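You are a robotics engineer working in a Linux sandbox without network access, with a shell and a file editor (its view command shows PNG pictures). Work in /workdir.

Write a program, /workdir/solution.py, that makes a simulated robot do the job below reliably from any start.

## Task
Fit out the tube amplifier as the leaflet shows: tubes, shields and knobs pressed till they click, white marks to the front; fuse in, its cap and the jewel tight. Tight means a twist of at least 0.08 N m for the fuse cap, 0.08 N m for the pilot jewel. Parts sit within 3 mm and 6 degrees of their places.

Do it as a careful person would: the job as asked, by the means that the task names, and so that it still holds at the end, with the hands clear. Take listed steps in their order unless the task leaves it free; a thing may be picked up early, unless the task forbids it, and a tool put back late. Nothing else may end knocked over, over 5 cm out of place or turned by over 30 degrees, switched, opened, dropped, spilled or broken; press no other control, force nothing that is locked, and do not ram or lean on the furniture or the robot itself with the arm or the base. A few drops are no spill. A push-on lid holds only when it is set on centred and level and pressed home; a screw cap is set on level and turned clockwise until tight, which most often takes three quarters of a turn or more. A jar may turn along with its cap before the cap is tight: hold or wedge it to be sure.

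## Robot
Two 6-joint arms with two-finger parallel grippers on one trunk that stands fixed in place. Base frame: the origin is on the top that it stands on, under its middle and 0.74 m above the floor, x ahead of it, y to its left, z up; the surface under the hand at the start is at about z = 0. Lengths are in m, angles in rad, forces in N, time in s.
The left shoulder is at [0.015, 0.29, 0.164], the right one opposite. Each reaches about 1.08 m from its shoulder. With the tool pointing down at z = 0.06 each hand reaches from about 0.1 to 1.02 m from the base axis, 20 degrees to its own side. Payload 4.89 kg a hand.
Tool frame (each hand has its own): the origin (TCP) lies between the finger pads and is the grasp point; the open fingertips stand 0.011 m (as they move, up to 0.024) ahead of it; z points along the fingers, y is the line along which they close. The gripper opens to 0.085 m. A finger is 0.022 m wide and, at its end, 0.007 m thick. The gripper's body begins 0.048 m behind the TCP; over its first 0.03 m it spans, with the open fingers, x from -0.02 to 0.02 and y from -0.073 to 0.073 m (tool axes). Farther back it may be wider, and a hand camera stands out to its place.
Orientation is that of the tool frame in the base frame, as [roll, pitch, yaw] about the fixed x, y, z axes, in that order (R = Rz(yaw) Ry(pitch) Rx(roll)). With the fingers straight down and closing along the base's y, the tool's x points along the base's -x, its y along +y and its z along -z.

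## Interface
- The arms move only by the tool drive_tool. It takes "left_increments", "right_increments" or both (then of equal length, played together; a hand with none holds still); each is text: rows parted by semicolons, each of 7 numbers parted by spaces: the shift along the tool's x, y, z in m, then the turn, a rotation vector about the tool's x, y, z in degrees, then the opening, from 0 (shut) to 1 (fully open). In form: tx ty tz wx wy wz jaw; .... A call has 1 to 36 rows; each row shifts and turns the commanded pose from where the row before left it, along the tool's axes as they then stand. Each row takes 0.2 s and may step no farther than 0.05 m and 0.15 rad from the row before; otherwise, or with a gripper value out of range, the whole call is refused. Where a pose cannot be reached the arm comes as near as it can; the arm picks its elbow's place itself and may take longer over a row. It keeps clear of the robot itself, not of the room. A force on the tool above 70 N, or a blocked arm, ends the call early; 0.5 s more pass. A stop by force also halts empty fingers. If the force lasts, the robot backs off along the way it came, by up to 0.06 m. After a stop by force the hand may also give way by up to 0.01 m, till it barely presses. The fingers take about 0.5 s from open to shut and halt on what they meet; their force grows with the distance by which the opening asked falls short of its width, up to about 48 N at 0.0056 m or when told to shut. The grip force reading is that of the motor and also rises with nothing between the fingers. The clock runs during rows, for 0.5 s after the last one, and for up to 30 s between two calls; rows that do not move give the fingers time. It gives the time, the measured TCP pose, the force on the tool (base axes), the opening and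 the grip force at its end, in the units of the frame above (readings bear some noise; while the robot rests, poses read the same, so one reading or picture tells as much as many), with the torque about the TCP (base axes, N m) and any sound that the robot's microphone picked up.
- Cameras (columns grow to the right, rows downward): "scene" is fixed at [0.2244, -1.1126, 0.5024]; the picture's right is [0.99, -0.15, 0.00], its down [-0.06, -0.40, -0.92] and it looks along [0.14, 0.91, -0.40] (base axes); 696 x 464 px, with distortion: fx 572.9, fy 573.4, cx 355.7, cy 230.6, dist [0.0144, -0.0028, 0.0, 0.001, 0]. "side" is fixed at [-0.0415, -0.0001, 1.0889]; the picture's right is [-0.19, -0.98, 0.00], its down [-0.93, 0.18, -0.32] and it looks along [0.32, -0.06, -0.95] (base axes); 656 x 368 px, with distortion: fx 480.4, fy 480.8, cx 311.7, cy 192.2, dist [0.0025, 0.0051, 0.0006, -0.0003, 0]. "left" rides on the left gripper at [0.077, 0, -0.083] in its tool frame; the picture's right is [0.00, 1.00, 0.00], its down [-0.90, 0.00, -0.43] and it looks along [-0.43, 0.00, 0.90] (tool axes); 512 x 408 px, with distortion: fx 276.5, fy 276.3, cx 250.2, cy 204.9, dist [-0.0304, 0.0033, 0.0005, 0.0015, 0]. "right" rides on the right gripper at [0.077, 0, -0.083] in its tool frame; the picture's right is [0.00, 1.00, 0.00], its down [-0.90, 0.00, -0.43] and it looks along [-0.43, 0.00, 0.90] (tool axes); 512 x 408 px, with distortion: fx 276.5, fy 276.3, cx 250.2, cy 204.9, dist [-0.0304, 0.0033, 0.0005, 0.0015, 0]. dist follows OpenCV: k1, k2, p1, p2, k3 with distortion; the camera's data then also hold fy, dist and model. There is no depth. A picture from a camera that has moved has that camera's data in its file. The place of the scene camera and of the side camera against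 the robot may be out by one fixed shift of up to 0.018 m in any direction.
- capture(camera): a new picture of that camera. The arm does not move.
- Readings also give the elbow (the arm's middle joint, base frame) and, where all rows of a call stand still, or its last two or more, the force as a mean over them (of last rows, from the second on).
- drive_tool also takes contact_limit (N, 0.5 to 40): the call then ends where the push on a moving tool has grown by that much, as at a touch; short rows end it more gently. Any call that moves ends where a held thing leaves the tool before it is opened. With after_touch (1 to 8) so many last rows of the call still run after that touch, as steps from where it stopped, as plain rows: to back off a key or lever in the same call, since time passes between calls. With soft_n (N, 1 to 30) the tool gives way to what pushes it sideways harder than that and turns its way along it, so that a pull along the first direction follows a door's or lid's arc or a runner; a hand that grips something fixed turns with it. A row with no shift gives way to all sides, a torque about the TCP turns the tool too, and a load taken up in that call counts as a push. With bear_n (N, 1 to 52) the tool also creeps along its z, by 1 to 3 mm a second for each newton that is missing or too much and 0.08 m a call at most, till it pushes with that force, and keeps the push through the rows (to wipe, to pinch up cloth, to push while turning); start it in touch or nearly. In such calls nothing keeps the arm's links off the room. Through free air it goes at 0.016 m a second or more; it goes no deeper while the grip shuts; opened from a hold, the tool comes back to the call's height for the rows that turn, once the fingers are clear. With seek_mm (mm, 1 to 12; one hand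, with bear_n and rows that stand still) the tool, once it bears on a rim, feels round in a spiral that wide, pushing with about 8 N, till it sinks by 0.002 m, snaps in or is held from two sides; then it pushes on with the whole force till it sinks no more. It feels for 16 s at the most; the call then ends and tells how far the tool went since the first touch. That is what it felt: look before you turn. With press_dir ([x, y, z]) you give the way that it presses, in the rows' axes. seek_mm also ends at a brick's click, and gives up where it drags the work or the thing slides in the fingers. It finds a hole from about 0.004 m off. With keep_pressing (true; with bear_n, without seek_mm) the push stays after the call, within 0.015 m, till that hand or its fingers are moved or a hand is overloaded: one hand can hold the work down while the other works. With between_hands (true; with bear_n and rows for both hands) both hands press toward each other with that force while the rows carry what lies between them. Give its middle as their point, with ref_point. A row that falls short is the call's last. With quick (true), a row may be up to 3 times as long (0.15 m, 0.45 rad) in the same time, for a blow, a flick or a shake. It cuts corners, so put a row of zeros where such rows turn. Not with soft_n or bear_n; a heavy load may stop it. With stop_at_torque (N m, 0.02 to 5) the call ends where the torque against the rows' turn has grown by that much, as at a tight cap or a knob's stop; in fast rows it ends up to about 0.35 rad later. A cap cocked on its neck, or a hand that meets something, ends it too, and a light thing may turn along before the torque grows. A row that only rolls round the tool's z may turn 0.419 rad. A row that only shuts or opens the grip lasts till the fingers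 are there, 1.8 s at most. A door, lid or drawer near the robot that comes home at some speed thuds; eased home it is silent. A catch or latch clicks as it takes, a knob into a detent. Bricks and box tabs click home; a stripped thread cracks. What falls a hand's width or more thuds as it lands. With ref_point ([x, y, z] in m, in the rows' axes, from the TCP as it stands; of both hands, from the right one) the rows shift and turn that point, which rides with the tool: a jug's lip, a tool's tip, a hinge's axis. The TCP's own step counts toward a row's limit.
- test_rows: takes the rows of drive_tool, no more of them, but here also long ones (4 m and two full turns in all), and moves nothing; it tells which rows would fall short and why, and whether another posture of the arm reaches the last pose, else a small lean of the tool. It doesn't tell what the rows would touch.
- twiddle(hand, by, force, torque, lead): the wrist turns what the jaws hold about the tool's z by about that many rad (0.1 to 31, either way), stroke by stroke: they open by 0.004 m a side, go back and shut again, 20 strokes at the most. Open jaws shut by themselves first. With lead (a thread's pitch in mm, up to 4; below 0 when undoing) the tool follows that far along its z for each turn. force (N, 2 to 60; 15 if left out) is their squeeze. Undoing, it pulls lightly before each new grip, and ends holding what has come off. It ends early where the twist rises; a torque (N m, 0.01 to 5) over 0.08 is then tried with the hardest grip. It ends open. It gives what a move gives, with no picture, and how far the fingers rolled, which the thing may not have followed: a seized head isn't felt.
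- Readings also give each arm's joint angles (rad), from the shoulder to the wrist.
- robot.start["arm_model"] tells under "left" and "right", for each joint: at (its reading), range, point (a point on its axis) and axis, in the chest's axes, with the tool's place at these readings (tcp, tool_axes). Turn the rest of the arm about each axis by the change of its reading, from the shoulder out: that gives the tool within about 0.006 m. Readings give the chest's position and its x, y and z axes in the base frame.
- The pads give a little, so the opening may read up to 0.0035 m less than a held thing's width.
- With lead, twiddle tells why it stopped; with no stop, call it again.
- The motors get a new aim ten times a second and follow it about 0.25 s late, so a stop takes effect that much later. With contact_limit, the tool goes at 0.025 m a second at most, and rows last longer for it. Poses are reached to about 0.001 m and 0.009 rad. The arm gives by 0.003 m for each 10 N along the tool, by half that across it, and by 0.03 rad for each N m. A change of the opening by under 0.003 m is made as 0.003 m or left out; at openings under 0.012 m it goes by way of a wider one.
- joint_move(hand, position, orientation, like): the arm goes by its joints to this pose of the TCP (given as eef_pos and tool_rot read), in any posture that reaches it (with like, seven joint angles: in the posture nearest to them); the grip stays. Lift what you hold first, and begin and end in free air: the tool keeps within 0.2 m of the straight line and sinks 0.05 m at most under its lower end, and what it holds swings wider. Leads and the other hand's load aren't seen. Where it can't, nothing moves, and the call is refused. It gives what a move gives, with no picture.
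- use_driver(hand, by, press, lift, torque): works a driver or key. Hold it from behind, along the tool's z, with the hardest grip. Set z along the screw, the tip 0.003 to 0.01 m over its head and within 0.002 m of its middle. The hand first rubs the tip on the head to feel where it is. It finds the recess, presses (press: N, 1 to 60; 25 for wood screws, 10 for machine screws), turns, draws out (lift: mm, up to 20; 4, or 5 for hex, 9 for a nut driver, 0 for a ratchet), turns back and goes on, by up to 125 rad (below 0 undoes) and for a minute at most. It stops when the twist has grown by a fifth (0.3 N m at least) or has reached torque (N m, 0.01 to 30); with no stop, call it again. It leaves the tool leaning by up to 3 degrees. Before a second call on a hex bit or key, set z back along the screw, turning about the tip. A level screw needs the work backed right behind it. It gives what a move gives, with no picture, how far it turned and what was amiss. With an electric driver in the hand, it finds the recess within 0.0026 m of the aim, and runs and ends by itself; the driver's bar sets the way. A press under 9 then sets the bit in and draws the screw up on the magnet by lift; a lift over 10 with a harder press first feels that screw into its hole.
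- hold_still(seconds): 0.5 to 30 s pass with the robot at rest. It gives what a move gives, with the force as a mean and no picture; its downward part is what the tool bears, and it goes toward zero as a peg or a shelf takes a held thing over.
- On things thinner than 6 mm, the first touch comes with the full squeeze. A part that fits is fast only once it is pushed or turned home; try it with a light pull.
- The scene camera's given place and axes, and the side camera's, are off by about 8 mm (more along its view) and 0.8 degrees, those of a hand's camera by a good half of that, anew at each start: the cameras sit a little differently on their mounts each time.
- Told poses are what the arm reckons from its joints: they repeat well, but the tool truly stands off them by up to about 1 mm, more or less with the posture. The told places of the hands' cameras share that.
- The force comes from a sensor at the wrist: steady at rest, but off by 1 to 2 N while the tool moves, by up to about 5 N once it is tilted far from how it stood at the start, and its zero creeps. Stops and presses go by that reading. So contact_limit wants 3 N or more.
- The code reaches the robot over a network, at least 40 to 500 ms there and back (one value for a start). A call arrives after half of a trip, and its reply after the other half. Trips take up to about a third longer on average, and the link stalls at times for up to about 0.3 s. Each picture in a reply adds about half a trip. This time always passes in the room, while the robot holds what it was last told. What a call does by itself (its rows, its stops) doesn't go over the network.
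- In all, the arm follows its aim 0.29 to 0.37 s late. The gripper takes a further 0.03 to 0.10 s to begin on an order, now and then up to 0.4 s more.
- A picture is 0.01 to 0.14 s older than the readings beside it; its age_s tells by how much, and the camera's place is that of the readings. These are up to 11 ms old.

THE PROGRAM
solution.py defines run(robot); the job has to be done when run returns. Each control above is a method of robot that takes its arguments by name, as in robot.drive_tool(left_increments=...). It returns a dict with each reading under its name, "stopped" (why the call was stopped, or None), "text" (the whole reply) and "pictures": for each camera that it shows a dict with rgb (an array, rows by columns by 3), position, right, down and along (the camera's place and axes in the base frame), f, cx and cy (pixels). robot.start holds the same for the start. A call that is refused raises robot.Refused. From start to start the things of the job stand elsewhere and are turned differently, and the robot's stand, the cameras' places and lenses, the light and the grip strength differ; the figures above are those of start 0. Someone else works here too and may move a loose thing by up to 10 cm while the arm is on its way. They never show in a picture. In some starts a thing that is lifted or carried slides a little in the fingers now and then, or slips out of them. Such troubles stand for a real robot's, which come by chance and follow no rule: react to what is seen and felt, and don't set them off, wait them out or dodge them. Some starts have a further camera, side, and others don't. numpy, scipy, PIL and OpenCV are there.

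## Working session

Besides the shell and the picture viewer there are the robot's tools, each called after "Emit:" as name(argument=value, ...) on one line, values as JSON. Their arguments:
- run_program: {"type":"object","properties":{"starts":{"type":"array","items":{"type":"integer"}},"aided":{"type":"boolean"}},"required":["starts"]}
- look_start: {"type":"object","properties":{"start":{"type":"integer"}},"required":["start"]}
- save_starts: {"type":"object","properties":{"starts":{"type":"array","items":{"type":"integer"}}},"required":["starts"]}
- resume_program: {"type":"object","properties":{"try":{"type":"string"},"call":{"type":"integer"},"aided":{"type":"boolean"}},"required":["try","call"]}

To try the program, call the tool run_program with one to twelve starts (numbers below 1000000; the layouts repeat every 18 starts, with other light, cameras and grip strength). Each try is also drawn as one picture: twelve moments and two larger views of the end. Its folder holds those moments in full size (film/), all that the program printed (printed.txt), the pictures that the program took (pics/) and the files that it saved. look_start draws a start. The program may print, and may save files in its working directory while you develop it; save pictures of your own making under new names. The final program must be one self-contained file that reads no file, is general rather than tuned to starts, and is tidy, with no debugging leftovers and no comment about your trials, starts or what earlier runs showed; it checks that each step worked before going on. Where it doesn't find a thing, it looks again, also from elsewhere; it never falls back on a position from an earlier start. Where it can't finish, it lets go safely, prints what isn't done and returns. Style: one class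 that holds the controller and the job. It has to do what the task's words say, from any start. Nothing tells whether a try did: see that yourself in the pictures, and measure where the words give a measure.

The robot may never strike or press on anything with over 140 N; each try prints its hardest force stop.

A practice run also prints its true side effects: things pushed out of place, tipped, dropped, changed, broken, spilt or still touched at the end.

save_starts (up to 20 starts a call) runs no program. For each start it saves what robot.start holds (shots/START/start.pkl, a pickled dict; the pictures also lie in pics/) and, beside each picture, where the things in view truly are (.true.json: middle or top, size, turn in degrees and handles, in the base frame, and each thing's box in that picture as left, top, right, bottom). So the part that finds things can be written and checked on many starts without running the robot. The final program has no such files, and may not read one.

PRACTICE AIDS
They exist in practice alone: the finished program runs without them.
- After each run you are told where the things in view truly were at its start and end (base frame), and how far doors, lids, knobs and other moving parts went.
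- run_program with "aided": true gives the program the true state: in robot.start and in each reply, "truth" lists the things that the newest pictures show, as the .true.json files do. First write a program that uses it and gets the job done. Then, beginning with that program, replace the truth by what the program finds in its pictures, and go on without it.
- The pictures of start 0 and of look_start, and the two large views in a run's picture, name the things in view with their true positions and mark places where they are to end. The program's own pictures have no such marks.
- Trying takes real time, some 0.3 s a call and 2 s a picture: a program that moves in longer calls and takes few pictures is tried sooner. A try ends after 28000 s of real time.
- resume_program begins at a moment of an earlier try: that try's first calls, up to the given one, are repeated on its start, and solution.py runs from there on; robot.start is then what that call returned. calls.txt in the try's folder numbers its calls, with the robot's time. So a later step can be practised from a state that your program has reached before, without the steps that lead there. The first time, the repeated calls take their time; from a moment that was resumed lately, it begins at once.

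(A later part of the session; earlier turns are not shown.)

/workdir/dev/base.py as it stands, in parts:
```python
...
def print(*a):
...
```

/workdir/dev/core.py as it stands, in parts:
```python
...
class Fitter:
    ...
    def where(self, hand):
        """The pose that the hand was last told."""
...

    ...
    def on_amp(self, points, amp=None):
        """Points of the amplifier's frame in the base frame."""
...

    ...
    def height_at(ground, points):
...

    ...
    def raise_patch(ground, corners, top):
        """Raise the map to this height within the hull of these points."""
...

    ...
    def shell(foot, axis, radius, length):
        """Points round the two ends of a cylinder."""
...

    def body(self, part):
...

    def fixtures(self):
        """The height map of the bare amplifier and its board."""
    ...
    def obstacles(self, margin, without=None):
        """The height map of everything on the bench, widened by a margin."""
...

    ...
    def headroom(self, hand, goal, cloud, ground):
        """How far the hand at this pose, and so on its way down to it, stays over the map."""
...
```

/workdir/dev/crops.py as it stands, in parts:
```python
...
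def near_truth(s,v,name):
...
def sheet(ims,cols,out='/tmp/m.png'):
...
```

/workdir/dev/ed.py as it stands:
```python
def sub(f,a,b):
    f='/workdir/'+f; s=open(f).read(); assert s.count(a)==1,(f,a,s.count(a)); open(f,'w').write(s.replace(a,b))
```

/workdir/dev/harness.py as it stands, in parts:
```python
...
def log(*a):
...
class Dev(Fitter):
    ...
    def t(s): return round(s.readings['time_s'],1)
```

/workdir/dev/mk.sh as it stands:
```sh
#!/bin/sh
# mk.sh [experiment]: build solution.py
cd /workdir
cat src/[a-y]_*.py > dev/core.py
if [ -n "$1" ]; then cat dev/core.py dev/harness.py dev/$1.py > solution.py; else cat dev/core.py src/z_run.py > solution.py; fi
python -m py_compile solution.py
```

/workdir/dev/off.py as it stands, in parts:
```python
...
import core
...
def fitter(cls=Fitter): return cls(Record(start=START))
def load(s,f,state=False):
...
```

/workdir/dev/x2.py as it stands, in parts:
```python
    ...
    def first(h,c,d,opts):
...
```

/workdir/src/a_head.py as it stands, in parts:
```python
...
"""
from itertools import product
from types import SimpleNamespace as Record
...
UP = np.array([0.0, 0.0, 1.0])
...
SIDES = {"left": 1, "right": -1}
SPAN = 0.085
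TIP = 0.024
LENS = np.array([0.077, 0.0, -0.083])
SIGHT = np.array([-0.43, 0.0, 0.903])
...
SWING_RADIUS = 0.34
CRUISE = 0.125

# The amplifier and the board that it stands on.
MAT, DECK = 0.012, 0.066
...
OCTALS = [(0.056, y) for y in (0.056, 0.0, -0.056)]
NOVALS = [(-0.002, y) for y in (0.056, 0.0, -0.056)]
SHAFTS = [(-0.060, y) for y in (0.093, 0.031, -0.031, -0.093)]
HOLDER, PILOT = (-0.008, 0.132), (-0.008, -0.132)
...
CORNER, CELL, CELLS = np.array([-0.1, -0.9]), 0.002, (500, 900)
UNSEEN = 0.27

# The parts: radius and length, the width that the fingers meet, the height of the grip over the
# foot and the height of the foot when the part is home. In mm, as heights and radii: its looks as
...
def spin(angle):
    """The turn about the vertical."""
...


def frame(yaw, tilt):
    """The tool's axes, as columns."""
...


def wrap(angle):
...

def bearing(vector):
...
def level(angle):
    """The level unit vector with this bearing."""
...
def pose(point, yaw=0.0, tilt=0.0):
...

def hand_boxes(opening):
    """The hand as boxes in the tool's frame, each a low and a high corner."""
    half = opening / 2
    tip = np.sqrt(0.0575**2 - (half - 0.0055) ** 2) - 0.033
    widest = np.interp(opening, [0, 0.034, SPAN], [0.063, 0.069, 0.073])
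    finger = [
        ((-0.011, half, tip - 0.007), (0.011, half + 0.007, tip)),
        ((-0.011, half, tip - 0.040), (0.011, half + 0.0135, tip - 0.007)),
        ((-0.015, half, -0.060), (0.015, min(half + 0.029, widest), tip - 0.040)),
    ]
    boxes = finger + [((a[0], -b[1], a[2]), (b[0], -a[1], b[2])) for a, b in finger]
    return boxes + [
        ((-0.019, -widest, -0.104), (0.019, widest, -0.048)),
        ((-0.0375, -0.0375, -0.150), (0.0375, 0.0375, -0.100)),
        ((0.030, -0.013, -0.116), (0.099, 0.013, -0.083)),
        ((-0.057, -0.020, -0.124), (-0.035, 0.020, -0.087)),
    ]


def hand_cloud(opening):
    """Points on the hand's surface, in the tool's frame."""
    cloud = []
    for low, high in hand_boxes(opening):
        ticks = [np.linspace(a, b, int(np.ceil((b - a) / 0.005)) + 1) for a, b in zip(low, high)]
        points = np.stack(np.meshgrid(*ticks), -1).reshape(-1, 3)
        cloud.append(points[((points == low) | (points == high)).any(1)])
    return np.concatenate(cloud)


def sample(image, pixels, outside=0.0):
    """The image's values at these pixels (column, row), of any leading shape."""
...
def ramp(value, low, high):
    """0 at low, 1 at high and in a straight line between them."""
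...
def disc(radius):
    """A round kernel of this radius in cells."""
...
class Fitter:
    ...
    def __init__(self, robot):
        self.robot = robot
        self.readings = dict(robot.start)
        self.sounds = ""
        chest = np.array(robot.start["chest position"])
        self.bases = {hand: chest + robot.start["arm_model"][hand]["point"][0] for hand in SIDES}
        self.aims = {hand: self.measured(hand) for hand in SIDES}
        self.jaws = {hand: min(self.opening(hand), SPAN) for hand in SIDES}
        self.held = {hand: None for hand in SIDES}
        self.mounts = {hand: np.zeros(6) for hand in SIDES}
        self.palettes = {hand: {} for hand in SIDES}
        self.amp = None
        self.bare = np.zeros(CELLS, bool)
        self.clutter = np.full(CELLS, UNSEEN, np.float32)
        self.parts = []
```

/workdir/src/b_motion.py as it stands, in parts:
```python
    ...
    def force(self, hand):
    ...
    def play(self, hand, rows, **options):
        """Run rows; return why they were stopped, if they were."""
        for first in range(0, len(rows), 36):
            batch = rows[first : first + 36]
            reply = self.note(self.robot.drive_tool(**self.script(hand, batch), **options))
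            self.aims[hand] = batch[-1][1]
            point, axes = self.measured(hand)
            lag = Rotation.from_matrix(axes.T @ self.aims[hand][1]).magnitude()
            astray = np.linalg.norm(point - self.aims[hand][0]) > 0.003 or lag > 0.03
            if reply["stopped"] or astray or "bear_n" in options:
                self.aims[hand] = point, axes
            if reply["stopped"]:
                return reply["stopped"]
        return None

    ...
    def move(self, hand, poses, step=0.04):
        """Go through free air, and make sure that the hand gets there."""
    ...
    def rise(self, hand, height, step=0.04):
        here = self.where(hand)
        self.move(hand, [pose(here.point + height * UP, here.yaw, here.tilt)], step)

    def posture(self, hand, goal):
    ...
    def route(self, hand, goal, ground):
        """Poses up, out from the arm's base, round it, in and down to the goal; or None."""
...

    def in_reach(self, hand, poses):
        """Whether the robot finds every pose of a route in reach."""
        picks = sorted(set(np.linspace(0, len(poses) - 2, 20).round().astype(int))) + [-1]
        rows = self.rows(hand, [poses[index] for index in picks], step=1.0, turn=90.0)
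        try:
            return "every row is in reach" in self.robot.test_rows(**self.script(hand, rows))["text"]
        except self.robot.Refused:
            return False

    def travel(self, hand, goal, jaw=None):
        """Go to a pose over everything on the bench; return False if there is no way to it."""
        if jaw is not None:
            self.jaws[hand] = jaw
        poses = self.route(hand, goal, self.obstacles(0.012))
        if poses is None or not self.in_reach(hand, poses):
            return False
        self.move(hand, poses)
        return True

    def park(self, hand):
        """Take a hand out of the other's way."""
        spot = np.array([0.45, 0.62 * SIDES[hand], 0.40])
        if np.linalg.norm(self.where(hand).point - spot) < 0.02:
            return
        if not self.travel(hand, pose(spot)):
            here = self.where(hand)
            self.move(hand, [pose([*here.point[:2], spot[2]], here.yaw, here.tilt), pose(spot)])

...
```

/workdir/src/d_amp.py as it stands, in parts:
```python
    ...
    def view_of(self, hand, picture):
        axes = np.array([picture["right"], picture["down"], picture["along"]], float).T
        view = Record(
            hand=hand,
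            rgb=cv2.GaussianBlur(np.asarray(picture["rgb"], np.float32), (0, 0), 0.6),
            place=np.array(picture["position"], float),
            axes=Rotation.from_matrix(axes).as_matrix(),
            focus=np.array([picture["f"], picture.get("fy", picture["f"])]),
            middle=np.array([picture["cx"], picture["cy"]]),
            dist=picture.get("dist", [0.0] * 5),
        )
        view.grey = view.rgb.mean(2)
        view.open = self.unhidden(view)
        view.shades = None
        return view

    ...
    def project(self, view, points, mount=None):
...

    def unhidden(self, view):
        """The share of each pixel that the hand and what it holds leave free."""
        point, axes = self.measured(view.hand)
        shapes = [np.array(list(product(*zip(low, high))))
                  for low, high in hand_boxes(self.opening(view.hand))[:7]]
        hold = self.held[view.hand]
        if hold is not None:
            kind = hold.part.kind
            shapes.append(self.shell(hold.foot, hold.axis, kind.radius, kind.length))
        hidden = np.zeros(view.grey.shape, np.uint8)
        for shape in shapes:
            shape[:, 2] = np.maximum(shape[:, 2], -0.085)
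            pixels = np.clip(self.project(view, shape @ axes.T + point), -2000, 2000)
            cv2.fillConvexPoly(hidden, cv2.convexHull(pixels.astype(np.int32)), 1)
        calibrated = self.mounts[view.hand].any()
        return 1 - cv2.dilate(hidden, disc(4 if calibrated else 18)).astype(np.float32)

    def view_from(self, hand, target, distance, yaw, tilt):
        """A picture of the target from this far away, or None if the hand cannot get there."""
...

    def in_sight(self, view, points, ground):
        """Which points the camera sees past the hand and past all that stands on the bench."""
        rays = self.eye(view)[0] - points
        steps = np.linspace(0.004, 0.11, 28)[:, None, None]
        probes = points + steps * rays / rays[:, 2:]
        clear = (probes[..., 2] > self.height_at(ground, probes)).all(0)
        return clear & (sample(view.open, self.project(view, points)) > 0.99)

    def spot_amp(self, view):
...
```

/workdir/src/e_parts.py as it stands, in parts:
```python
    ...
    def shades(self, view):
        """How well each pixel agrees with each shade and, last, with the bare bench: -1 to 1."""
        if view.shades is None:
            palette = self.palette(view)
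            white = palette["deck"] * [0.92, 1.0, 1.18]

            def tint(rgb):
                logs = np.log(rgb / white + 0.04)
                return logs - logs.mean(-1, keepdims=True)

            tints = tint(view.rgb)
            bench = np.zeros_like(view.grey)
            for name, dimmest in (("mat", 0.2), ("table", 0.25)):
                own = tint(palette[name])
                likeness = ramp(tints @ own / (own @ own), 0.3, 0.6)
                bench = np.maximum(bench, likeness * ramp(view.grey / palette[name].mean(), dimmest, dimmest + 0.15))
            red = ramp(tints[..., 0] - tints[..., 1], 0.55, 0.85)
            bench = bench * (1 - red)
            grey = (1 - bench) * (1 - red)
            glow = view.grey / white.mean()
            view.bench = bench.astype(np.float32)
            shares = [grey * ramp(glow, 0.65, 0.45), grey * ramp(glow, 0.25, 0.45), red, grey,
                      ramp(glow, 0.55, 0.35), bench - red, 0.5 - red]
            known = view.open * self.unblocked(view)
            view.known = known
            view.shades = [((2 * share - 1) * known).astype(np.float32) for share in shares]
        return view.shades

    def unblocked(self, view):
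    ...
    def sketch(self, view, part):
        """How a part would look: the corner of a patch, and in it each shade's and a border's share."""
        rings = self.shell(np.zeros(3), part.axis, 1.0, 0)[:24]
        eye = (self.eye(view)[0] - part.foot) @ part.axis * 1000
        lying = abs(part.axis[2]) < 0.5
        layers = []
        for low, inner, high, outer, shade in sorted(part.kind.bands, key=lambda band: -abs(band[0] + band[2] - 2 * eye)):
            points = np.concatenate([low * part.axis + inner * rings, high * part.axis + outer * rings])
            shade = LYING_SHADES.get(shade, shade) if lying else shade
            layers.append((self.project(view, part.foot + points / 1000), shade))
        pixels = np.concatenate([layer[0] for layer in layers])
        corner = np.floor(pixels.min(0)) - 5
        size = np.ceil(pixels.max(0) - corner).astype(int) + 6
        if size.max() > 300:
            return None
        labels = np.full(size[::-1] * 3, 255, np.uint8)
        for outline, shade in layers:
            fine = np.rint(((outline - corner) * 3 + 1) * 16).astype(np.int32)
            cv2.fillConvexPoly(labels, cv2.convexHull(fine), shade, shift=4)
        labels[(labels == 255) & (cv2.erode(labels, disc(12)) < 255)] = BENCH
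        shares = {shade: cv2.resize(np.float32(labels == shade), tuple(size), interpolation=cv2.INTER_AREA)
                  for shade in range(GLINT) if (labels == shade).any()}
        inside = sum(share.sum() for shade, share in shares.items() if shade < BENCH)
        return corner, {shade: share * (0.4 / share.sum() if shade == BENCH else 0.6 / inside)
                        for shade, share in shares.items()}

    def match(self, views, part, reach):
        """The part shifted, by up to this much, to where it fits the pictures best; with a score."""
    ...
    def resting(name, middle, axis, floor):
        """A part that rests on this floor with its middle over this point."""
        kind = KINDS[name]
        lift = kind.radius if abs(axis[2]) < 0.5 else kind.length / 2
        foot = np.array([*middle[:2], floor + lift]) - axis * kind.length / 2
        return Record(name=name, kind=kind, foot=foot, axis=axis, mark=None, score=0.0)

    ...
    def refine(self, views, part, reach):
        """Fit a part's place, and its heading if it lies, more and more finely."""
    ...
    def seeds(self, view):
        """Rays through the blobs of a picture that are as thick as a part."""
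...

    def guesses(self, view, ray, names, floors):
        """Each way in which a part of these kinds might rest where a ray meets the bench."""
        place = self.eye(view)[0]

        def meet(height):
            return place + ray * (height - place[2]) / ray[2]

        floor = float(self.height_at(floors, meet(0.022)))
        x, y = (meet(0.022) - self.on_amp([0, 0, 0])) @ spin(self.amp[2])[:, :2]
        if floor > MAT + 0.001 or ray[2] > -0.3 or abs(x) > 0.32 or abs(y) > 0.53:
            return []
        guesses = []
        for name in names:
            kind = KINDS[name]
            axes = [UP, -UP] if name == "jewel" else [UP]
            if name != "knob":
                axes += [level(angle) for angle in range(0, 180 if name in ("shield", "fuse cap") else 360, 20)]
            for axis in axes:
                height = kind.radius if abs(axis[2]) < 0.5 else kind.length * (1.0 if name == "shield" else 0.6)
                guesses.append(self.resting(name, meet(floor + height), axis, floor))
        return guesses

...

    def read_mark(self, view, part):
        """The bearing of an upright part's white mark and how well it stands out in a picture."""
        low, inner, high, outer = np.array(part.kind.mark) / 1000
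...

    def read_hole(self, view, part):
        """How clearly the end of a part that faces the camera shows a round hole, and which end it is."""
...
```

View /tmp/m.png

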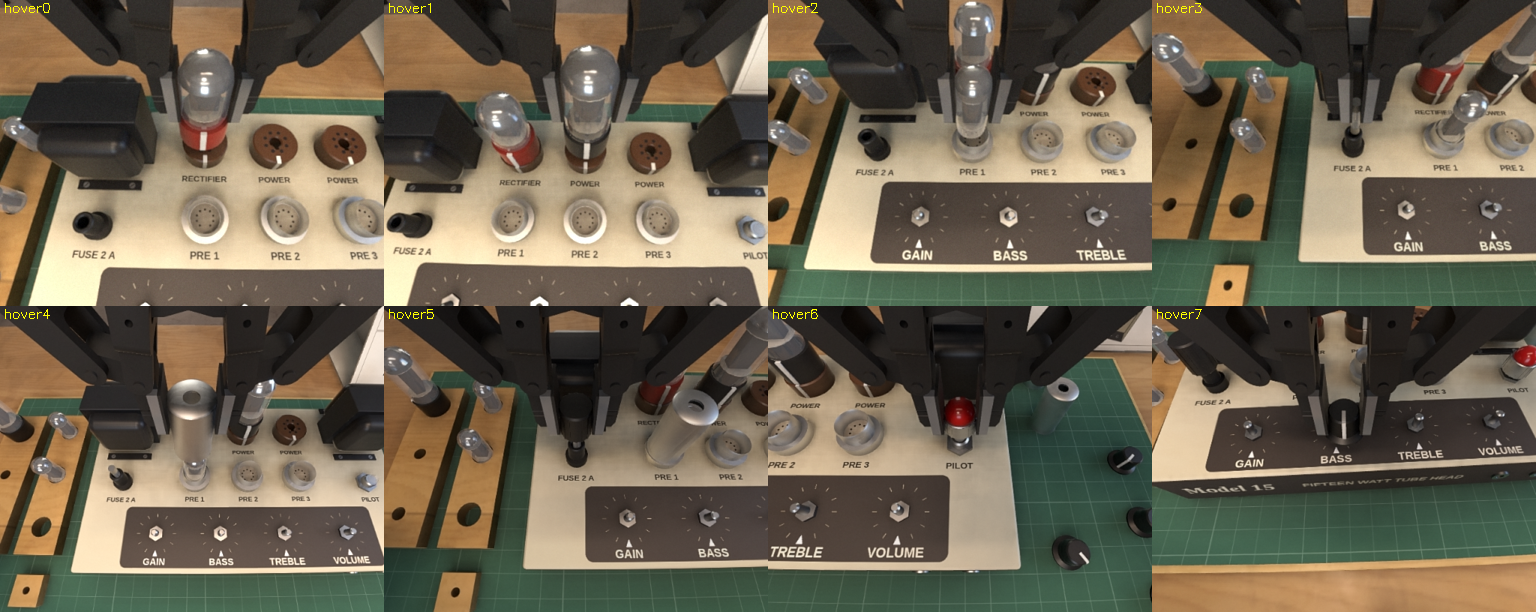

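```bash
cd /workdir/dev && python - <<'E'
from ed import sub
import re
s=open('../src/a_head.py').read()
a=s.index('# The parts: radius'); b=s.index('LYING_SHADES')
s=s[:a]+'''# Where each hand looks for its parts: a point on the board, the distance, the yaw and the tilt.
LOOKOUTS = {
    "left": [((0.0, 0.27), 0.42, 0, 25), ((0.02, 0.27), 0.28, -70, 5), ((0.02, 0.27), 0.28, 40, 5),
             ((0.0, 0.27), 0.28, 0, 25), ((-0.05, 0.30), 0.32, -130, 15), ((0.1, 0.3), 0.4, 0, 50)],
    "right": [((0.05, -0.29), 0.42, 0, 25), ((0.12, -0.22), 0.48, 0, 55), ((0.0, -0.29), 0.3, 120, 15),
              ((0.07, -0.31), 0.3, 60, 10), ((0.0, -0.38), 0.34, 90, 30), ((0.12, -0.38), 0.34, 0, 20),
              ((-0.12, -0.25), 0.36, 150, 20), ((0.2, -0.15), 0.36, 30, 25)],
}

# The parts: radius, length and the width that the fingers meet; the fingertips' height over the
# foot in a straight and in a slanted grip; their places and the foot's height there; their holes
# in the racks. In mm, as heights and radii: their looks as shaded bands from foot to top, the two
# ends of a white mark, and a hole that tells the ends apart.
DARK, LIGHT, RED, GREY, DIM, BENCH, MIRROR, GLINT = range(8)
OCTAL_RACK = [(x, 0.305, 0.0145) for x in (-0.05, 0.015, 0.08)]
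NOVAL_RACK = [(x, 0.235, MAT) for x in (-0.05, 0.015, 0.08)]
KINDS = {
    "rectifier": Record(
        radius=0.0165, length=0.076, width=0.029, grips=(0.042, 0.042),
        places=OCTALS[:1], home=0.067, rack=OCTAL_RACK,
        bands=[(16, 16, 33, 16, RED), (33, 14, 41, 14, MIRROR), (41, 14, 65, 14, GREY),
               (65, 14, 72, 12.2, GREY), (72, 12.2, 77.6, 6.2, GREY)],
        mark=(18, 16.5, 28, 16.5), hole=None),
    "power tube": Record(
        radius=0.0165, length=0.092, width=0.030, grips=(0.058, 0.058),
        places=OCTALS[1:], home=0.067, rack=OCTAL_RACK,
        bands=[(16, 16, 33, 16, DARK), (33, 15, 41, 15, MIRROR), (41, 15, 80, 15, GREY),
               (80, 15, 87.5, 13, GREY), (87.5, 13, 93.5, 6.6, GREY)],
        mark=(18, 16.5, 28, 16.5), hole=None),
    "preamp tube": Record(
        radius=0.0105, length=0.056, width=0.021, grips=(0.026, 0.026),
        places=NOVALS, home=0.068, rack=NOVAL_RACK,
        bands=[(14, 10, 49, 10, GREY), (49, 10, 54, 8.7, GREY), (54, 8.7, 58, 4.4, GREY)],
        mark=None, hole=None),
    "shield": Record(
        radius=0.015, length=0.055, width=0.030, grips=(0.032, 0.020),
        places=NOVALS[::-1], home=0.074, rack=[],
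        bands=[(0, 15, 54, 15, MIRROR), (54, 15, 56, 4.8, LIGHT), (56, 4.8, 56.1, 0, DIM)],
        mark=None, hole=(55, 4.8)),
    "fuse": Record(
        radius=0.003, length=0.032, width=0.0065, grips=(0.021, 0.021),
        places=[HOLDER], home=0.074, rack=[(-0.115, 0.235, MAT)],
        bands=[(12, 3.2, 31.9, 3.2, MIRROR), (31.9, 3.2, 32, 0, GREY)],
        mark=None, hole=None),
    "fuse cap": Record(
        radius=0.0105, length=0.025, width=0.021, grips=(0.008, 0.003),
        places=[HOLDER], home=0.087, rack=[],
        bands=[(0, 10.5, 25, 10.5, DARK)],
        mark=None, hole=(0, 6.5)),
    "jewel": Record(
        radius=0.0105, length=0.022, width=0.021, grips=(0.004, 0.0025),
        places=[PILOT], home=0.071, rack=[],
        bands=[(-0.1, 0, 0, 6.8, DIM), (0, 6.8, 0.1, 10.5, LIGHT), (0.1, 10.5, 13, 10.5, MIRROR),
               (13, 9, 17.5, 7.8, RED), (17.5, 7.8, 20.5, 5, RED), (20.5, 5, 22, 0, GLINT)],
        mark=None, hole=None),
    "knob": Record(
        radius=0.014, length=0.019, width=0.021, grips=(0.005, 0.005),
        places=SHAFTS, home=0.0695, rack=[],
        bands=[(0, 14, 3, 14, DARK), (3, 10.5, 19, 9.8, GREY)],
        mark=(19, 1.5, 19, 9), hole=None),
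}
SCREWED = ("fuse cap", "jewel")
LIKENESS = 0.5
'''+s[b:]
s=s.replace('''        self.bare = np.zeros(CELLS, bool)
        self.clutter = np.full(CELLS, UNSEEN, np.float32)
''','''        self.clutter = np.full(CELLS, UNSEEN, np.float32)
        self.clutter[: int((OWN_ROOM - CORNER[0]) / CELL)] = 0.0
''')
s=s.replace('UNSEEN = 0.27\n','UNSEEN, OWN_ROOM = 0.27, 0.15\n')
s=s.replace('''def hand_boxes(opening):
    """The hand as boxes in the tool's frame, each a low and a high corner."""
    half = opening / 2
    tip = np.sqrt(0.0575**2 - (half - 0.0055) ** 2) - 0.033
''','''def fingertip(opening):
    """How far the fingertips stand ahead of the TCP."""
    return np.sqrt(0.0575**2 - (opening / 2 - 0.0055) ** 2) - 0.033


def hand_boxes(opening):
    """The hand as boxes in the tool's frame, each a low and a high corner."""
    half, tip = opening / 2, fingertip(opening)
''')
s=s.replace('TIP = 0.024\n','PAD = 0.011\nGIVE = 0.00043\n')
s=s.replace('def hand_cloud(opening):','@lru_cache(maxsize=64)\ndef hand_cloud(opening):').replace('from itertools','from functools import lru_cache\nfrom itertools')
open('../src/a_head.py','w').write(s)

sub('src/d_amp.py','''        view.open = self.unhidden(view)
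''','''        view.open = self.unhidden(view, None)
        view.clear = self.unhidden(view, self.held[hand])
''')
sub('src/d_amp.py','def unhidden(self, view):','def unhidden(self, view, hold):')
sub('src/d_amp.py','''        hold = self.held[view.hand]
        if hold''','''        if hold''')
sub('src/d_amp.py','''    def in_sight(self, view, points, ground):
        """Which points the camera sees past the hand and past all that stands on the bench."""
        rays = self.eye(view)[0] - points
        steps = np.linspace(0.004, 0.11, 28)[:, None, None]
        probes = points + steps * rays / rays[:, 2:]
        clear = (probes[..., 2] > self.height_at(ground, probes)).all(0)
        return clear & (sample(view.open, self.project(view, points)) > 0.99)
''','''    def unobstructed(self, eye, points, ground):
        """Which points can be seen from a place, past all that stands on the bench."""
        rays = eye - points
        probes = points + np.linspace(0.004, 0.11, 28)[:, None, None] * rays / rays[:, 2:]
        return (probes[..., 2] > self.height_at(ground, probes)).all(0)

    def in_sight(self, view, points, ground):
        """Which points a picture shows, past the hand as well."""
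        past_hand = sample(view.clear, self.project(view, points)) > 0.99
        return past_hand & self.unobstructed(self.eye(view)[0], points, ground)
''')
sub('src/d_amp.py','''                    return view
                self.amp = None''','''                    self.chart(view)
                    return
                self.amp = None''')
sub('src/e_parts.py','''        return Record(name=name, kind=kind, foot=foot, axis=axis, mark=None, score=0.0)''',
'''        return Record(name=name, kind=kind, foot=foot, axis=axis, mark=None, score=0.0,
                      place=None, racked=False, sure=False)''')
s=open('../src/e_parts.py').read()
a=s.index('    def guesses('); b=s.index('    def read_mark')
s=s[:a]+'''    def guesses(self, eye, ray, names, floors):
        """Each way in which a part of these kinds might rest where a ray meets the bench."""

        def meet(height):
            return eye + ray * (height - eye[2]) / ray[2]

        floor = float(self.height_at(floors, meet(0.022)))
        x, y = (meet(0.022) - self.on_amp([0, 0, 0])) @ spin(self.amp[2])[:, :2]
        if floor > MAT + 0.001 or ray[2] > -0.3 or abs(x) > 0.36 or abs(y) > 0.53:
            return []
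        guesses = []
        for name in names:
            kind = KINDS[name]
            axes = [UP, -UP] if name == "jewel" else [UP]
            if name != "knob":
                axes += [level(angle) for angle in range(0, 180 if kind.hole else 360, 20)]
            for axis in axes:
                height = kind.length * (1.0 if name == "shield" else 0.6)
                height = kind.radius if abs(axis[2]) < 0.5 else height
                guesses.append(self.resting(name, meet(floor + height), axis, floor))
        return guesses

    def best_fits(self, views, first, guesses):
        """The best of these guesses, sifted in the first picture and fitted to them all."""
        fits = [self.match([first], guess, 0.008 + guess.kind.length / 6) for guess in guesses]
        fits = [fit for fit in sorted(fits, key=lambda fit: -fit.score)[:8] if fit.score > 0.35]
        fits = sorted((self.match(views, fit, 0.008) for fit in fits), key=lambda fit: -fit.score)
        return [self.refine(views, fit, 0.004) for fit in fits[:3]]

    def detect(self, views, names):
        """What the pictures show on the bench that may be parts of these kinds."""
        floors = self.fixtures()
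        tried, found = [], []
        for view in views:
            for ray in self.seeds(view):
                guesses = self.guesses(self.eye(view)[0], ray, names, floors)
                spots = [self.middle(guess) for guess in guesses[:1]]
                if spots and all(np.linalg.norm(spots[0] - spot) > 0.012 for spot in tried):
                    tried += spots
                    found += self.best_fits(views, view, guesses)
        return found

    def detect_racked(self, views, names):
        """What the pictures show in the racks that may be parts of these kinds."""
        found = []
        for name in names:
            for hole in KINDS[name].rack:
                part = self.refine(views, self.resting(name, self.on_amp(hole), UP, hole[2]), 0.003)
                part.racked = True
                found.append(part)
        return found

'''+s[b:]
a=s.index('    def read_hole(')
s=s[:a]+'''    def read_end(self, view, part):
        """How much the end that faces the camera speaks for a part's axis, and not its reverse."""
        toward = np.sign((self.eye(view)[0] - self.middle(part)) @ part.axis)
        centre = self.middle(part) + toward * part.axis * part.kind.length / 2
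        ring = self.shell(np.zeros(3), part.axis, 1.0, 0)[:24]
        height, radius = np.array(part.kind.hole) / 1000
        inner, outer = (self.project(view, centre + (radius + gap) * ring) for gap in (-0.0014, 0.0014))
        shifts = np.array(list(product(np.arange(-7, 7.1, 0.5), repeat=2)))[:, None]
        inside, outside = (np.log(sample(view.rgb, pixels + shifts) + 8) for pixels in (inner, outer))
        steps = outside - inside
        mean = steps.mean(1, keepdims=True)
        steps = (steps * mean).sum(2) / np.maximum(np.linalg.norm(mean, axis=2), 1e-6)
        hole = np.percentile(steps, 15, axis=1).max()
        if height == 0:
            return toward * (0.15 - hole)
        self.shades(view)
        mirrored = sample(view.bench, self.project(view, centre + 0.010 * ring)).mean()
        return toward * (hole + mirrored - 0.55)

'''
open('../src/e_parts.py','w').write(s)
E
cat > ../src/f_survey.py <<'E'
    # ---- Surveys and close looks

    def chart(self, view):
        """Lower the clutter map to the lowest rays that reach the bare bench in a picture."""
        self.shades(view)
        bare = np.uint8(view.bench * view.known > 0.5)
        labels, stats = cv2.connectedComponentsWithStats(bare, connectivity=4)[1:3]
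        bare = np.float32(bare * (stats[labels, cv2.CC_STAT_AREA] > 3000))
        bare = cv2.erode(bare, disc(1 if self.mounts[view.hand].any() else 5))
        rows, columns = np.mgrid[0.5 : CELLS[0] : 2, 0.5 : CELLS[1] : 2]
        grid = np.stack([rows, columns, 0 * rows], -1) * CELL + [*CORNER, 0]
        lowest = np.full(rows.shape, UNSEEN, np.float32)
        for height in np.arange(0.26, -0.001, -0.01):
            lowest[sample(bare, self.project(view, grid + height * UP)) > 0.5] = max(height, 0)
        self.clutter = np.minimum(self.clutter, lowest.repeat(2, 0).repeat(2, 1))
        self.clutter[self.fixtures() > 0] = 0.0

    @staticmethod
    def hand_for(name):
        return "left" if KINDS[name].rack else "right"

    def sift(self, found, wanted):
        """The surest of the parts found: one for each spot, and no more than are wanted."""
        kept = []
        for part in sorted(found, key=lambda part: -part.score):
            gaps = [np.linalg.norm((self.middle(part) - self.middle(other))[:2]) for other in kept]
            room = sum(other.name == part.name for other in kept) < wanted.count(part.name)
            if room and part.score > LIKENESS and min(gaps, default=1.0) > 0.019:
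                kept.append(part)
        return kept

    def survey(self, hand):
        """Look over one hand's side of the bench and list the loose parts there anew."""
        names = [name for name in KINDS if self.hand_for(name) == hand]
        fitted = [part.name for part in self.parts if part.place is not None]
        wanted = [name for name in names for _ in KINDS[name].places[fitted.count(name) :]]
        names = sorted(set(wanted))
        views, found = [], []
        lookouts = LOOKOUTS[hand]
        for batch in (lookouts[: len(lookouts) // 2], lookouts[len(lookouts) // 2 :]):
            for spot, distance, yaw, tilt in batch:
                target = self.on_amp([*spot, MAT])
                view = self.view_from(hand, target, distance, self.amp[2] + yaw, tilt)
                if view is not None:
                    self.chart(view)
                    views.append(view)
            racked = self.detect_racked(views, names)
            found = self.sift(racked, wanted)
            if len(found) < len(wanted):
                found = self.sift(racked + self.detect(views, names), wanted)
            if len(found) == len(wanted):
                break
        self.parts = found + [part for part in self.parts
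                              if part.place is not None or part.name not in names]
        for part in found:
            patch = np.zeros(CELLS, np.float32)
            self.raise_patch(patch, self.body(part), 1.0)
            self.clutter[cv2.dilate(patch, disc(0.014 / CELL)) > 0] = 0.0

    def close_up(self, hand, part, target, directions):
        """A picture of a point on a part from the first of these yaws and tilts that will do."""
        ground = self.ground(part)
        for (yaw, tilt), distance in product(directions, (0.18, 0.22)):
            eye = target - distance * frame(yaw, tilt) @ SIGHT
            if self.unobstructed(eye, target + 0.008 * np.eye(3) * [1, 1, -1], ground).all():
                view = self.view_from(hand, target, distance, yaw, tilt)
                if view is not None:
                    return view
        return None

    @staticmethod
    def around(yaw, spread, tilts):
        """Yaws and tilts, those nearest to this yaw first."""
        turns = sorted(range(-spread, spread + 1, 20), key=abs)
        return [(yaw + turn, tilt) for turn in turns for tilt in tilts]

    def adopt(self, part, fits):
        """Take over the pose of the best of these fits, if the part is there at all."""
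        best = max(fits, key=lambda fit: fit.score, default=None)
        if best is None or best.score < LIKENESS - 0.1:
            raise RuntimeError(f"the {part.name} is no longer where it was seen")
        part.foot, part.axis, part.score = best.foot, best.axis, best.score

    def find_mark(self, hand, part):
        """Go round an upright part until its white mark shows."""
        target = part.foot + part.kind.mark[2] / 1000 * UP
        for yaw in (0, -90, 90, 180):
            yaw = self.amp[2] - SIDES[hand] * yaw
            view = self.close_up(hand, part, target, self.around(yaw, 40, (0, 20, -20, 40)))
            if view is not None:
                self.adopt(part, [self.refine([view], part, 0.008)])
                part.mark, strength = self.read_mark(view, part)
                if strength > 0.1:
                    return
        raise RuntimeError(f"the mark of the {part.name} was not found")

    def find_posture(self, hand, part):
        """See from two sides whether a part stands or lies, and which end is its foot."""
        middle = self.middle(part)
        views, yaw = [], self.amp[2] - SIDES[hand] * 30
        for spread in (160, 60):
            views.append(self.close_up(hand, part, middle, self.around(yaw, spread, (0, 15, -15))))
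            yaw = self.where(hand).yaw - SIDES[hand] * 90
        views = [view for view in views if view is not None]
        guesses = self.guesses(middle, -UP, [part.name], self.fixtures())
        self.adopt(part, self.best_fits(views, views[0], guesses) if views else [])
        if part.kind.hole is None:
            return
        if abs(part.axis[2]) < 0.5:
            views = []
            for way in (part.axis, -part.axis):
                end = self.middle(part) + way * part.kind.length / 2
                directions = self.around(bearing(-way), 20, (-20, -5))
                directions += self.around(bearing(way), 20, (65, 55))
                views.append(self.close_up(hand, part, end, directions))
        if sum(self.read_end(view, part) for view in views if view is not None) < 0:
            part.foot, part.axis = part.foot + part.kind.length * part.axis, -part.axis

    def examine(self, hand, part):
        """Find out from close by what the survey leaves open about a part."""
        if part.kind.mark and part.axis[2] > 0.5:
            self.find_mark(hand, part)
        elif not part.racked and (part.score < 0.85 or part.axis[2] < 0.5):
            self.find_posture(hand, part)
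        part.sure = True

E
cat > /tmp/t.py <<'E'
import sys; sys.path.insert(0,'/workdir/dev')
from crops import *
import collections,time
res=collections.defaultdict(list); s=fitter()
for f in sorted(glob.glob('/workdir/runs/022*/v*shieldL.png')):
    v=load(s,f,True); s.shades(v); t=near_truth(s,v,'shield')
    if t is None: continue
    c=np.array(t['centre']); p=s.refine([v],s.resting('shield',c,level(t['yaw']),.012),.008); d=s.eye(v)[0]-c; cs=d@p.axis/np.linalg.norm(d)
    if abs(cs)>.25: res[cs>0].append('%.2f@%.1f'%(s.read_end(v,p),cs))
print(dict(res))
ims=[]
for run in ('36','39','51'):
    s=fitter(); fs=sorted(glob.glob('/workdir/runs/022_start%s/v*.png'%run)); vs=[load(s,f,True) for f in fs if 'survey' in f or 'find' in f]; s.parts=[]
    c=time.process_time()
    for v in vs: s.chart(v)
    print(len(vs),time.process_time()-c)
    ims.append(cv2.applyColorMap(np.uint8(np.maximum(s.clutter,s.fixtures())/.27*255)[::-1,::-1],cv2.COLORMAP_TURBO))
cv2.imwrite('/tmp/m.png',cv2.resize(np.vstack([np.hstack(ims[:2]),np.hstack([ims[2],ims[2]*0])]),None,fx=.75,fy=.75))
E
cd .. && sh dev/mk.sh && rm -f /tmp/m.png && python /tmp/t.py
```

```text
{np.False_: ['0.32@-0.7', '0.11@-0.7', '0.44@-0.7', '0.33@-0.7', '0.43@-0.7', '0.52@-0.6', '-0.01@-0.5', '0.42@-0.7'], np.True_: ['0.49@0.5', '1.16@0.7', '-0.02@0.6', '0.68@0.7', '0.25@0.6', '1.11@0.7', '1.20@0.7', '0.32@0.7']}
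4 0.774751137
5 0.9466417060000003
7 1.3461484079999995
```

View /tmp/m.png

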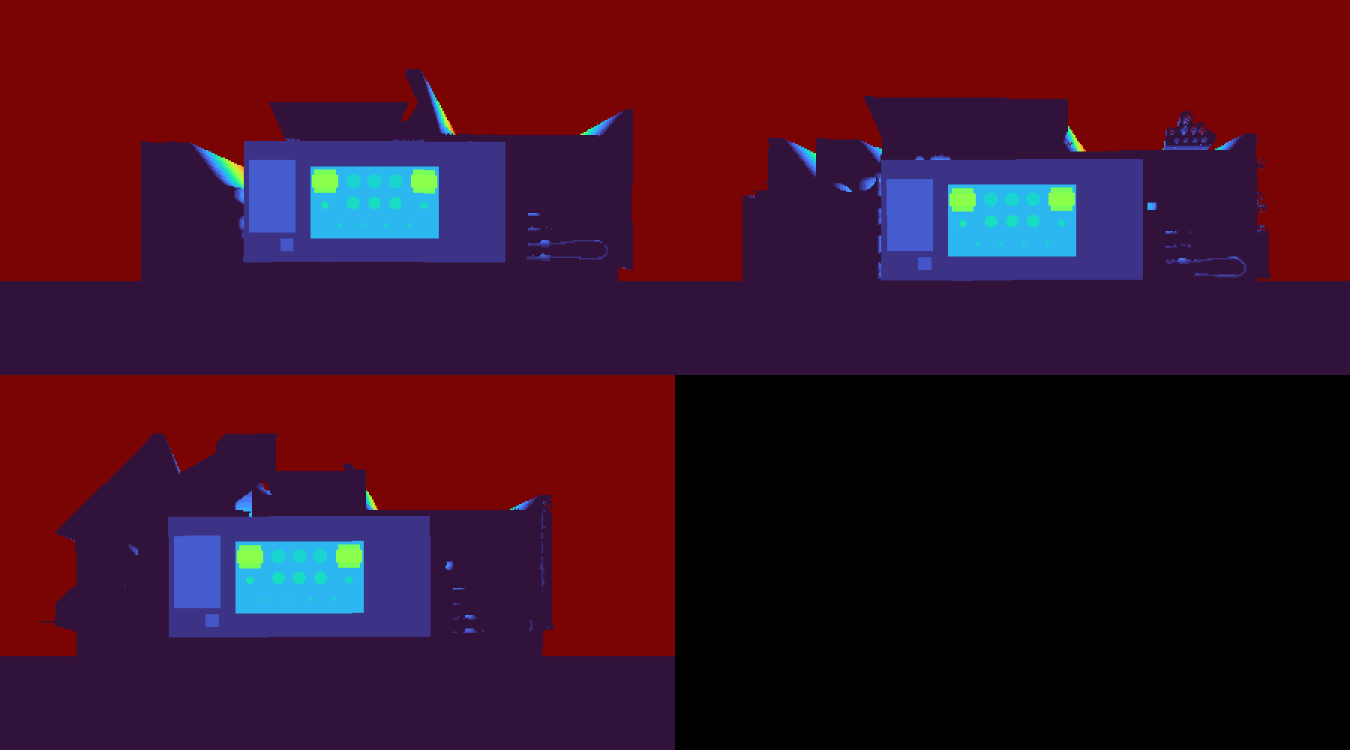

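```bash
cd /workdir/dev && cat > /tmp/t.py <<'E'
import sys; sys.path.insert(0,'/workdir/dev')
from crops import *
ims=[]
for run in ('36','39','51','42','46'):
    s=fitter(); fs=sorted(glob.glob('/workdir/runs/022_start%s/v*.png'%run)); v=load(s,fs[0],True); v2=load(s,[f for f in fs if 'survey' in f][-3],True)
    for v in (v,v2):
        s.parts=[]; s.shades(v); pal=s.palettes[v.hand]; white=pal['deck']*[.92,1,1.18]
        def tint(rgb):
            l=np.log(rgb/white+.04); return l-l.mean(-1,keepdims=True)
        own=tint(pal['table']); a=tint(v.rgb)@own/(own@own)
        im=cv2.applyColorMap(np.uint8(np.clip(a/2.5,0,1)*255),cv2.COLORMAP_TURBO); ims.append(cv2.resize(im[::-1,::-1],None,fx=.6,fy=.6))
sheet(ims,5)
E
rm -f /tmp/m.png; python /tmp/t.py
```

```text
(no output)
```

View /tmp/m.png

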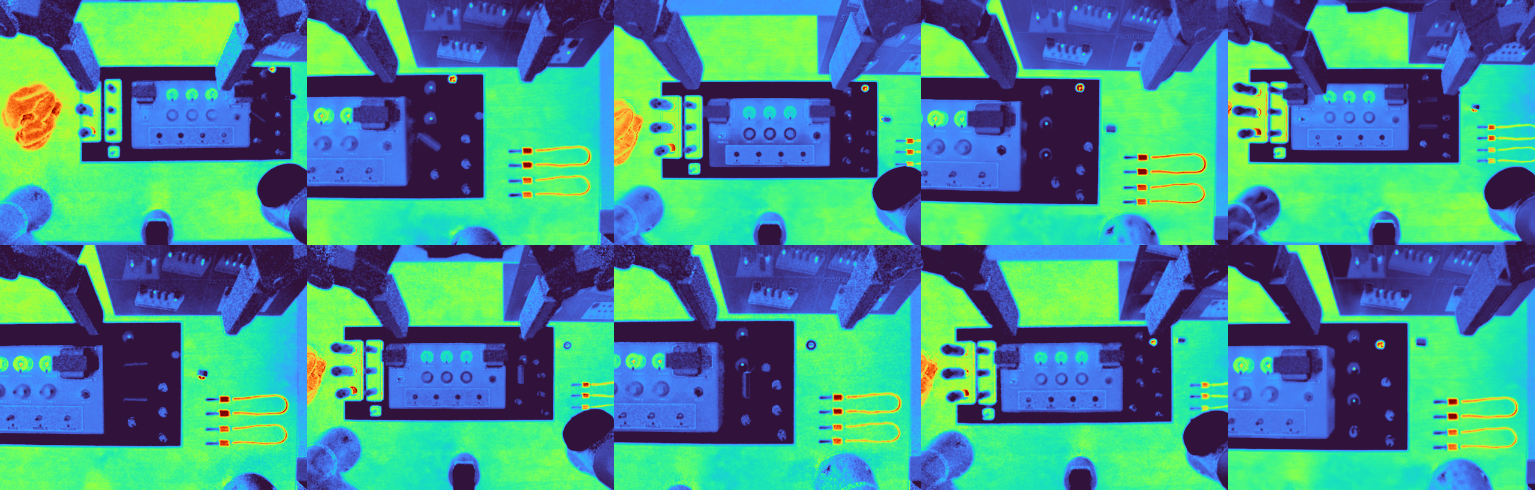

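```bash
cd /workdir/dev && python - <<'E'
from ed import sub
sub('src/e_parts.py','''                likeness = ramp(tints @ own / (own @ own), 0.3, 0.6)
''','''                strength = tints @ own / (own @ own)
                likeness = ramp(strength, 0.3, 0.6)
''')
sub('src/e_parts.py','''            red = ramp(tints''','''            view.vivid = strength > 1.65
            red = ramp(tints''')
sub('src/f_survey.py','''        bare = np.uint8(view.bench * view.known > 0.5)
        labels, stats = cv2.connectedComponentsWithStats(bare, connectivity=4)[1:3]
        bare = np.float32(bare * (stats[labels, cv2.CC_STAT_AREA] > 3000))
''','''        bare = np.uint8((view.bench * view.known > 0.5) & ~view.vivid)
        labels = cv2.connectedComponents(cv2.erode(bare, disc(1)), connectivity=4)[1]
        board = self.on_amp(list(product(np.linspace(-0.14, 0.14, 8), np.linspace(-0.33, 0.33, 16), [MAT])))
        pixels = self.project(view, board).astype(int)
        columns, rows = pixels[((pixels >= 0) & (pixels < bare.shape[::-1])).all(1)].T
        bare = np.float32(np.isin(labels, labels[rows, columns]) & (labels > 0))
''')
sub('src/f_survey.py','disc(1 if self.mounts[view.hand].any() else 5))','disc(0 if self.mounts[view.hand].any() else 4))')
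sub('src/e_parts.py','(hole + mirrored - 0.55)','(hole + mirrored - 0.6)')

# motion: commanded pose after bearing, reach checks with a tail
sub('src/b_motion.py','''            if reply["stopped"] or astray or "bear_n" in options:
                self.aims[hand] = point, axes
''','''            if reply["stopped"] or astray:
                self.aims[hand] = point, axes
            if "bear_n" in options and not reply["stopped"]:
                self.aims[hand] = point - GIVE * self.force(hand)[2] * UP, axes
''')
sub('src/b_motion.py','''        picks = sorted(set(np.linspace(0, len(poses) - 2, 20).round().astype(int))) + [-1]
        rows = self.rows(hand, [poses[index] for index in picks], step=1.0, turn=90.0)
''','''        picks = sorted(set(np.linspace(0, len(poses) - 2, 20).round().astype(int))) + [-1]
        rows = self.rows(hand, [poses[index] for index in picks] + list(then), step=1.0, turn=90.0)
''')
sub('src/b_motion.py','''    def in_reach(self, hand, poses):
        """Whether the robot finds every pose of a route in reach."""
''','''    def in_reach(self, hand, poses, then=()):
        """Whether the robot finds a route in reach, and these poses after it."""
        if poses is None:
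            return False
''')
sub('src/b_motion.py','if poses is None or not self.in_reach(hand, poses):','if not self.in_reach(hand, poses):')
sub('src/b_motion.py','''    def park(self, hand):''','''    def go(self, hand, goal, jaw=None):
        if not self.travel(hand, goal, jaw):
            raise RuntimeError("there is no way to a pose")

    def lower(self, hand, goal):
        """Go on gently toward a pose; return whether something was touched on the way."""
        rows = self.rows(hand, [goal], step=0.003)
        return self.play(hand, rows + [([0.0] * 6, rows[-1][1])], contact_limit=4) is not None

    def park(self, hand):''')
sub('src/b_motion.py','''        here = self.where(hand)
        self.move(hand, [pose(here.point + height * UP, here.yaw, here.tilt)], step)
''','''        self.move(hand, [shifted(self.where(hand), height * UP)], step)
''')
sub('src/a_head.py','''def fingertip(''','''def shifted(start, shift, turn=0.0):
    return pose(start.point + shift, start.yaw + turn, start.tilt)


def fingertip(''')
sub('src/a_head.py','PAD = 0.011\n','PAD, GAP = 0.011, 0.0045\n')
sub('src/a_head.py','CRUISE = 0.125\n','CRUISE, STANDOFF = 0.125, 0.07\n')
E
cat > ../src/g_plan.py <<'E'
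    # ---- Grips and where they lead

    @staticmethod
    def grasp_of(part, yaw, tilt):
        """The pose in which the pads take a part, clear of what it rests on and will stand on."""
        axes = frame(yaw, tilt)
        kind, axis = part.kind, part.axis
        along = abs(axes[:, 2] @ axis)
        corner = PAD * (along + np.sqrt(max(1 - along**2, 0.0)))
        height = kind.grips[bool(along < 0.99)] + corner
        centre = part.foot + axis * (height if axis[2] > -0.5 else kind.length - height)
        if axis[2] < 0.5:
            back = axis * (axes[:, 2] @ axis) - axes[:, 2]
            centre += back / max(np.linalg.norm(back), 1e-6) * max(corner + 0.0025 - kind.radius, 0)
        return pose(centre - (fingertip(kind.width) - PAD) * axes[:, 2], yaw, tilt)

    @staticmethod
    def hold_of(part, point, axes):
        """How a part sits in the hand that takes it at this point, with these axes."""
        foot, axis = axes.T @ (part.foot - point) * [1, 0, 1], axes.T @ part.axis * [1, 0, 1]
        turn = None if part.mark is None else part.mark - bearing(axes[:, 1]) + 90
        return Record(part=part, foot=foot, axis=axis / np.linalg.norm(axis), turn=turn,
                      lean=np.degrees(np.arctan2(axis[0], -axis[2])))

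    @staticmethod
    def carrying(hold, foot, yaw, tilt):
        """The pose that brings the foot of a held part to this point."""
        return pose(foot - frame(yaw, tilt) @ hold.foot, yaw, tilt)

    def has_room(self, hand, kind, poses, ground):
        """Whether the hand has room at these poses to open from a part of this kind."""
        cloud = hand_cloud(kind.width + 2 * GAP)
        return all(self.headroom(hand, goal, cloud, ground) > 0.001 for goal in poses)

    def can_go(self, hand, poses):
        return self.in_reach(hand, self.route(hand, poses[0], self.obstacles(0.012)), poses[1:])

    @staticmethod
    def approach(grasp):
        """The poses from which the hand looks at a part, goes on and takes it."""
        forward = frame(grasp.yaw, grasp.tilt)[:, 2]
        return [shifted(grasp, -share * STANDOFF * forward) for share in (1.0, 0.6, 0.3, 0.0)]

    def grasps(self, hand, part, ground):
        """The grips for which there is room round a part, the likeliest first, with their holds."""
        if abs(part.axis[2]) < 0.5:
            tilts = (45, -45, -30, 60, -20, 30, -60, 0, 15)
            yaws = [bearing(part.axis), bearing(-part.axis)]
        else:
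            tilts = (0, 15, -15, 30, -30, 45, -45) if part.axis[2] > 0 else (45, -45, -30, 60)
            first = self.amp[2] if part.mark is None else part.mark + 180
            yaws = [first + turn for turn in sorted(range(-165, 181, 15), key=abs)]
        for tilt, yaw in product(tilts, yaws):
            grasp = self.grasp_of(part, yaw, tilt)
            if self.has_room(hand, part.kind, self.approach(grasp)[::-1], ground):
                yield grasp, self.hold_of(part, grasp.point, frame(yaw, tilt))

    def seatings(self, hand, hold, place, ground):
        """The poses in which the hand can put what it holds into a place on the amplifier."""
        kind = hold.part.kind
        if abs(hold.lean) > (50 if kind.rack else 3):
            return
        turns = sorted(range(-165, 181, 15), key=abs) if hold.turn is None else [180 - hold.turn]
        for turn in turns:
            goal = self.carrying(hold, self.on_amp([*place, kind.home]), self.amp[2] + turn, hold.lean)
            sweep = [shifted(goal, 0, swing) for swing in (-10, 0, 10)]
            if self.has_room(hand, kind, sweep, ground):
                yield goal

    def clearings(self, hand, part):
        """Points on the bare mat or table where a part can be set down, the roomiest first."""
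        ground = self.obstacles(0.0, part)
        board = self.fixtures() > 0
        flat = np.where(board, abs(ground - MAT) < 0.001, ground < 0.001)
        flat &= cv2.morphologyEx(np.uint8(board), cv2.MORPH_GRADIENT, disc(0.02 / CELL)) == 0
        room = cv2.distanceTransform(np.uint8(ground < MAT + 0.009), cv2.DIST_L2, 5) * CELL
        points = np.dstack([*np.mgrid[: CELLS[0], : CELLS[1]] * CELL, ground]) + [*CORNER, 0]
        inward = abs((points - self.on_amp([0, 0, 0])) @ spin(self.amp[2]))
        reach = np.linalg.norm((points - self.bases[hand])[..., :2], axis=-1)
        good = flat & (room > 0.035) & (points[..., 0] > OWN_ROOM + 0.06) & (reach > 0.3)
        good &= (inward[..., 0] < 0.26) & (inward[..., 1] < 0.42)
        merit = np.where(good, np.minimum(room, 0.07) - 0.08 * abs(reach - 0.42), -1.0)
        for _ in range(8):
            best = np.unravel_index(merit.argmax(), merit.shape)
            if merit[best] > -1:
                yield points[best]
                merit[np.linalg.norm(points - points[best], axis=-1) < 0.04] = -1.0

    def stagings(self, hand, hold, upright, clearings, ground):
        """The poses that set a held part down, upright or lying, such that a better grip follows."""
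        part = hold.part
        tilts = [hold.lean] if upright else [wrap(hold.lean + 90), wrap(hold.lean - 90)]
        tilts = [tilt for tilt in tilts if abs(tilt) < 72]
        for spot, tilt, turn in product(clearings, tilts, sorted(range(-150, 181, 30), key=abs)):
            yaw = self.amp[2] + turn
            rest = self.resting(part.name, spot, frame(yaw, tilt) @ hold.axis, spot[2])
            goal = self.carrying(hold, rest.foot, yaw, tilt)
            if self.has_room(hand, part.kind, [goal], ground):
                leans = (abs(later.lean) for _, later in self.grasps(hand, rest, ground))
                if any(lean < (3 if upright else 62) for lean in leans):
                    yield goal

    def destination(self, hand, hold, place, aim, clearings, ground):
        """The first pose in reach that takes a held part "home", or sets it "upright" or "lying"."""
        if aim == "home":
            goals = self.seatings(hand, hold, place, ground)
        else:
            goals = self.stagings(hand, hold, aim == "upright", clearings, ground)
        return next((goal for goal in islice(goals, 12) if self.can_go(hand, [goal])), None)

    def plan(self, hand, part, place):
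        """A grip on a part, and what to do in it: go home if possible, else make a better grip."""
        clearings = list(self.clearings(hand, part))
        aims = ["home", "lying"] if part.kind.rack else ["home", "upright", "lying"]
        grounds = [self.obstacles(margin, part) for margin in (0.008, 0.004, 0.002)]
        refused = set()
        for aim, ground in product(aims[: 1 if part.racked else 3], grounds):
            for grasp, hold in self.grasps(hand, part, ground):
                key = round(grasp.yaw), grasp.tilt
                if key in refused or (aim == "home" and not any(self.seatings(hand, hold, place, grounds[1]))):
                    continue
                if aim != "home" and not any(self.stagings(hand, hold, aim == "upright", clearings, grounds[1])):
                    continue
                if not self.can_go(hand, self.approach(grasp) + [shifted(grasp, 0.05 * UP)]):
                    refused.add(key)
                elif self.destination(hand, hold, place, aim, clearings, grounds[1]) is not None:
                    return grasp, aim
        raise RuntimeError(f"there is no way to take the {part.name}")

E
sed -i 's/^from itertools import product/from itertools import islice, product/' ../src/a_head.py; grep -n 'import' ../src/a_head.py
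```

```text
8:from functools import lru_cache
9:from itertools import islice, product
10:from types import SimpleNamespace as Record
12:import cv2
13:import numpy as np
14:from scipy.optimize import least_squares
15:from scipy.spatial.transform import Rotation
```

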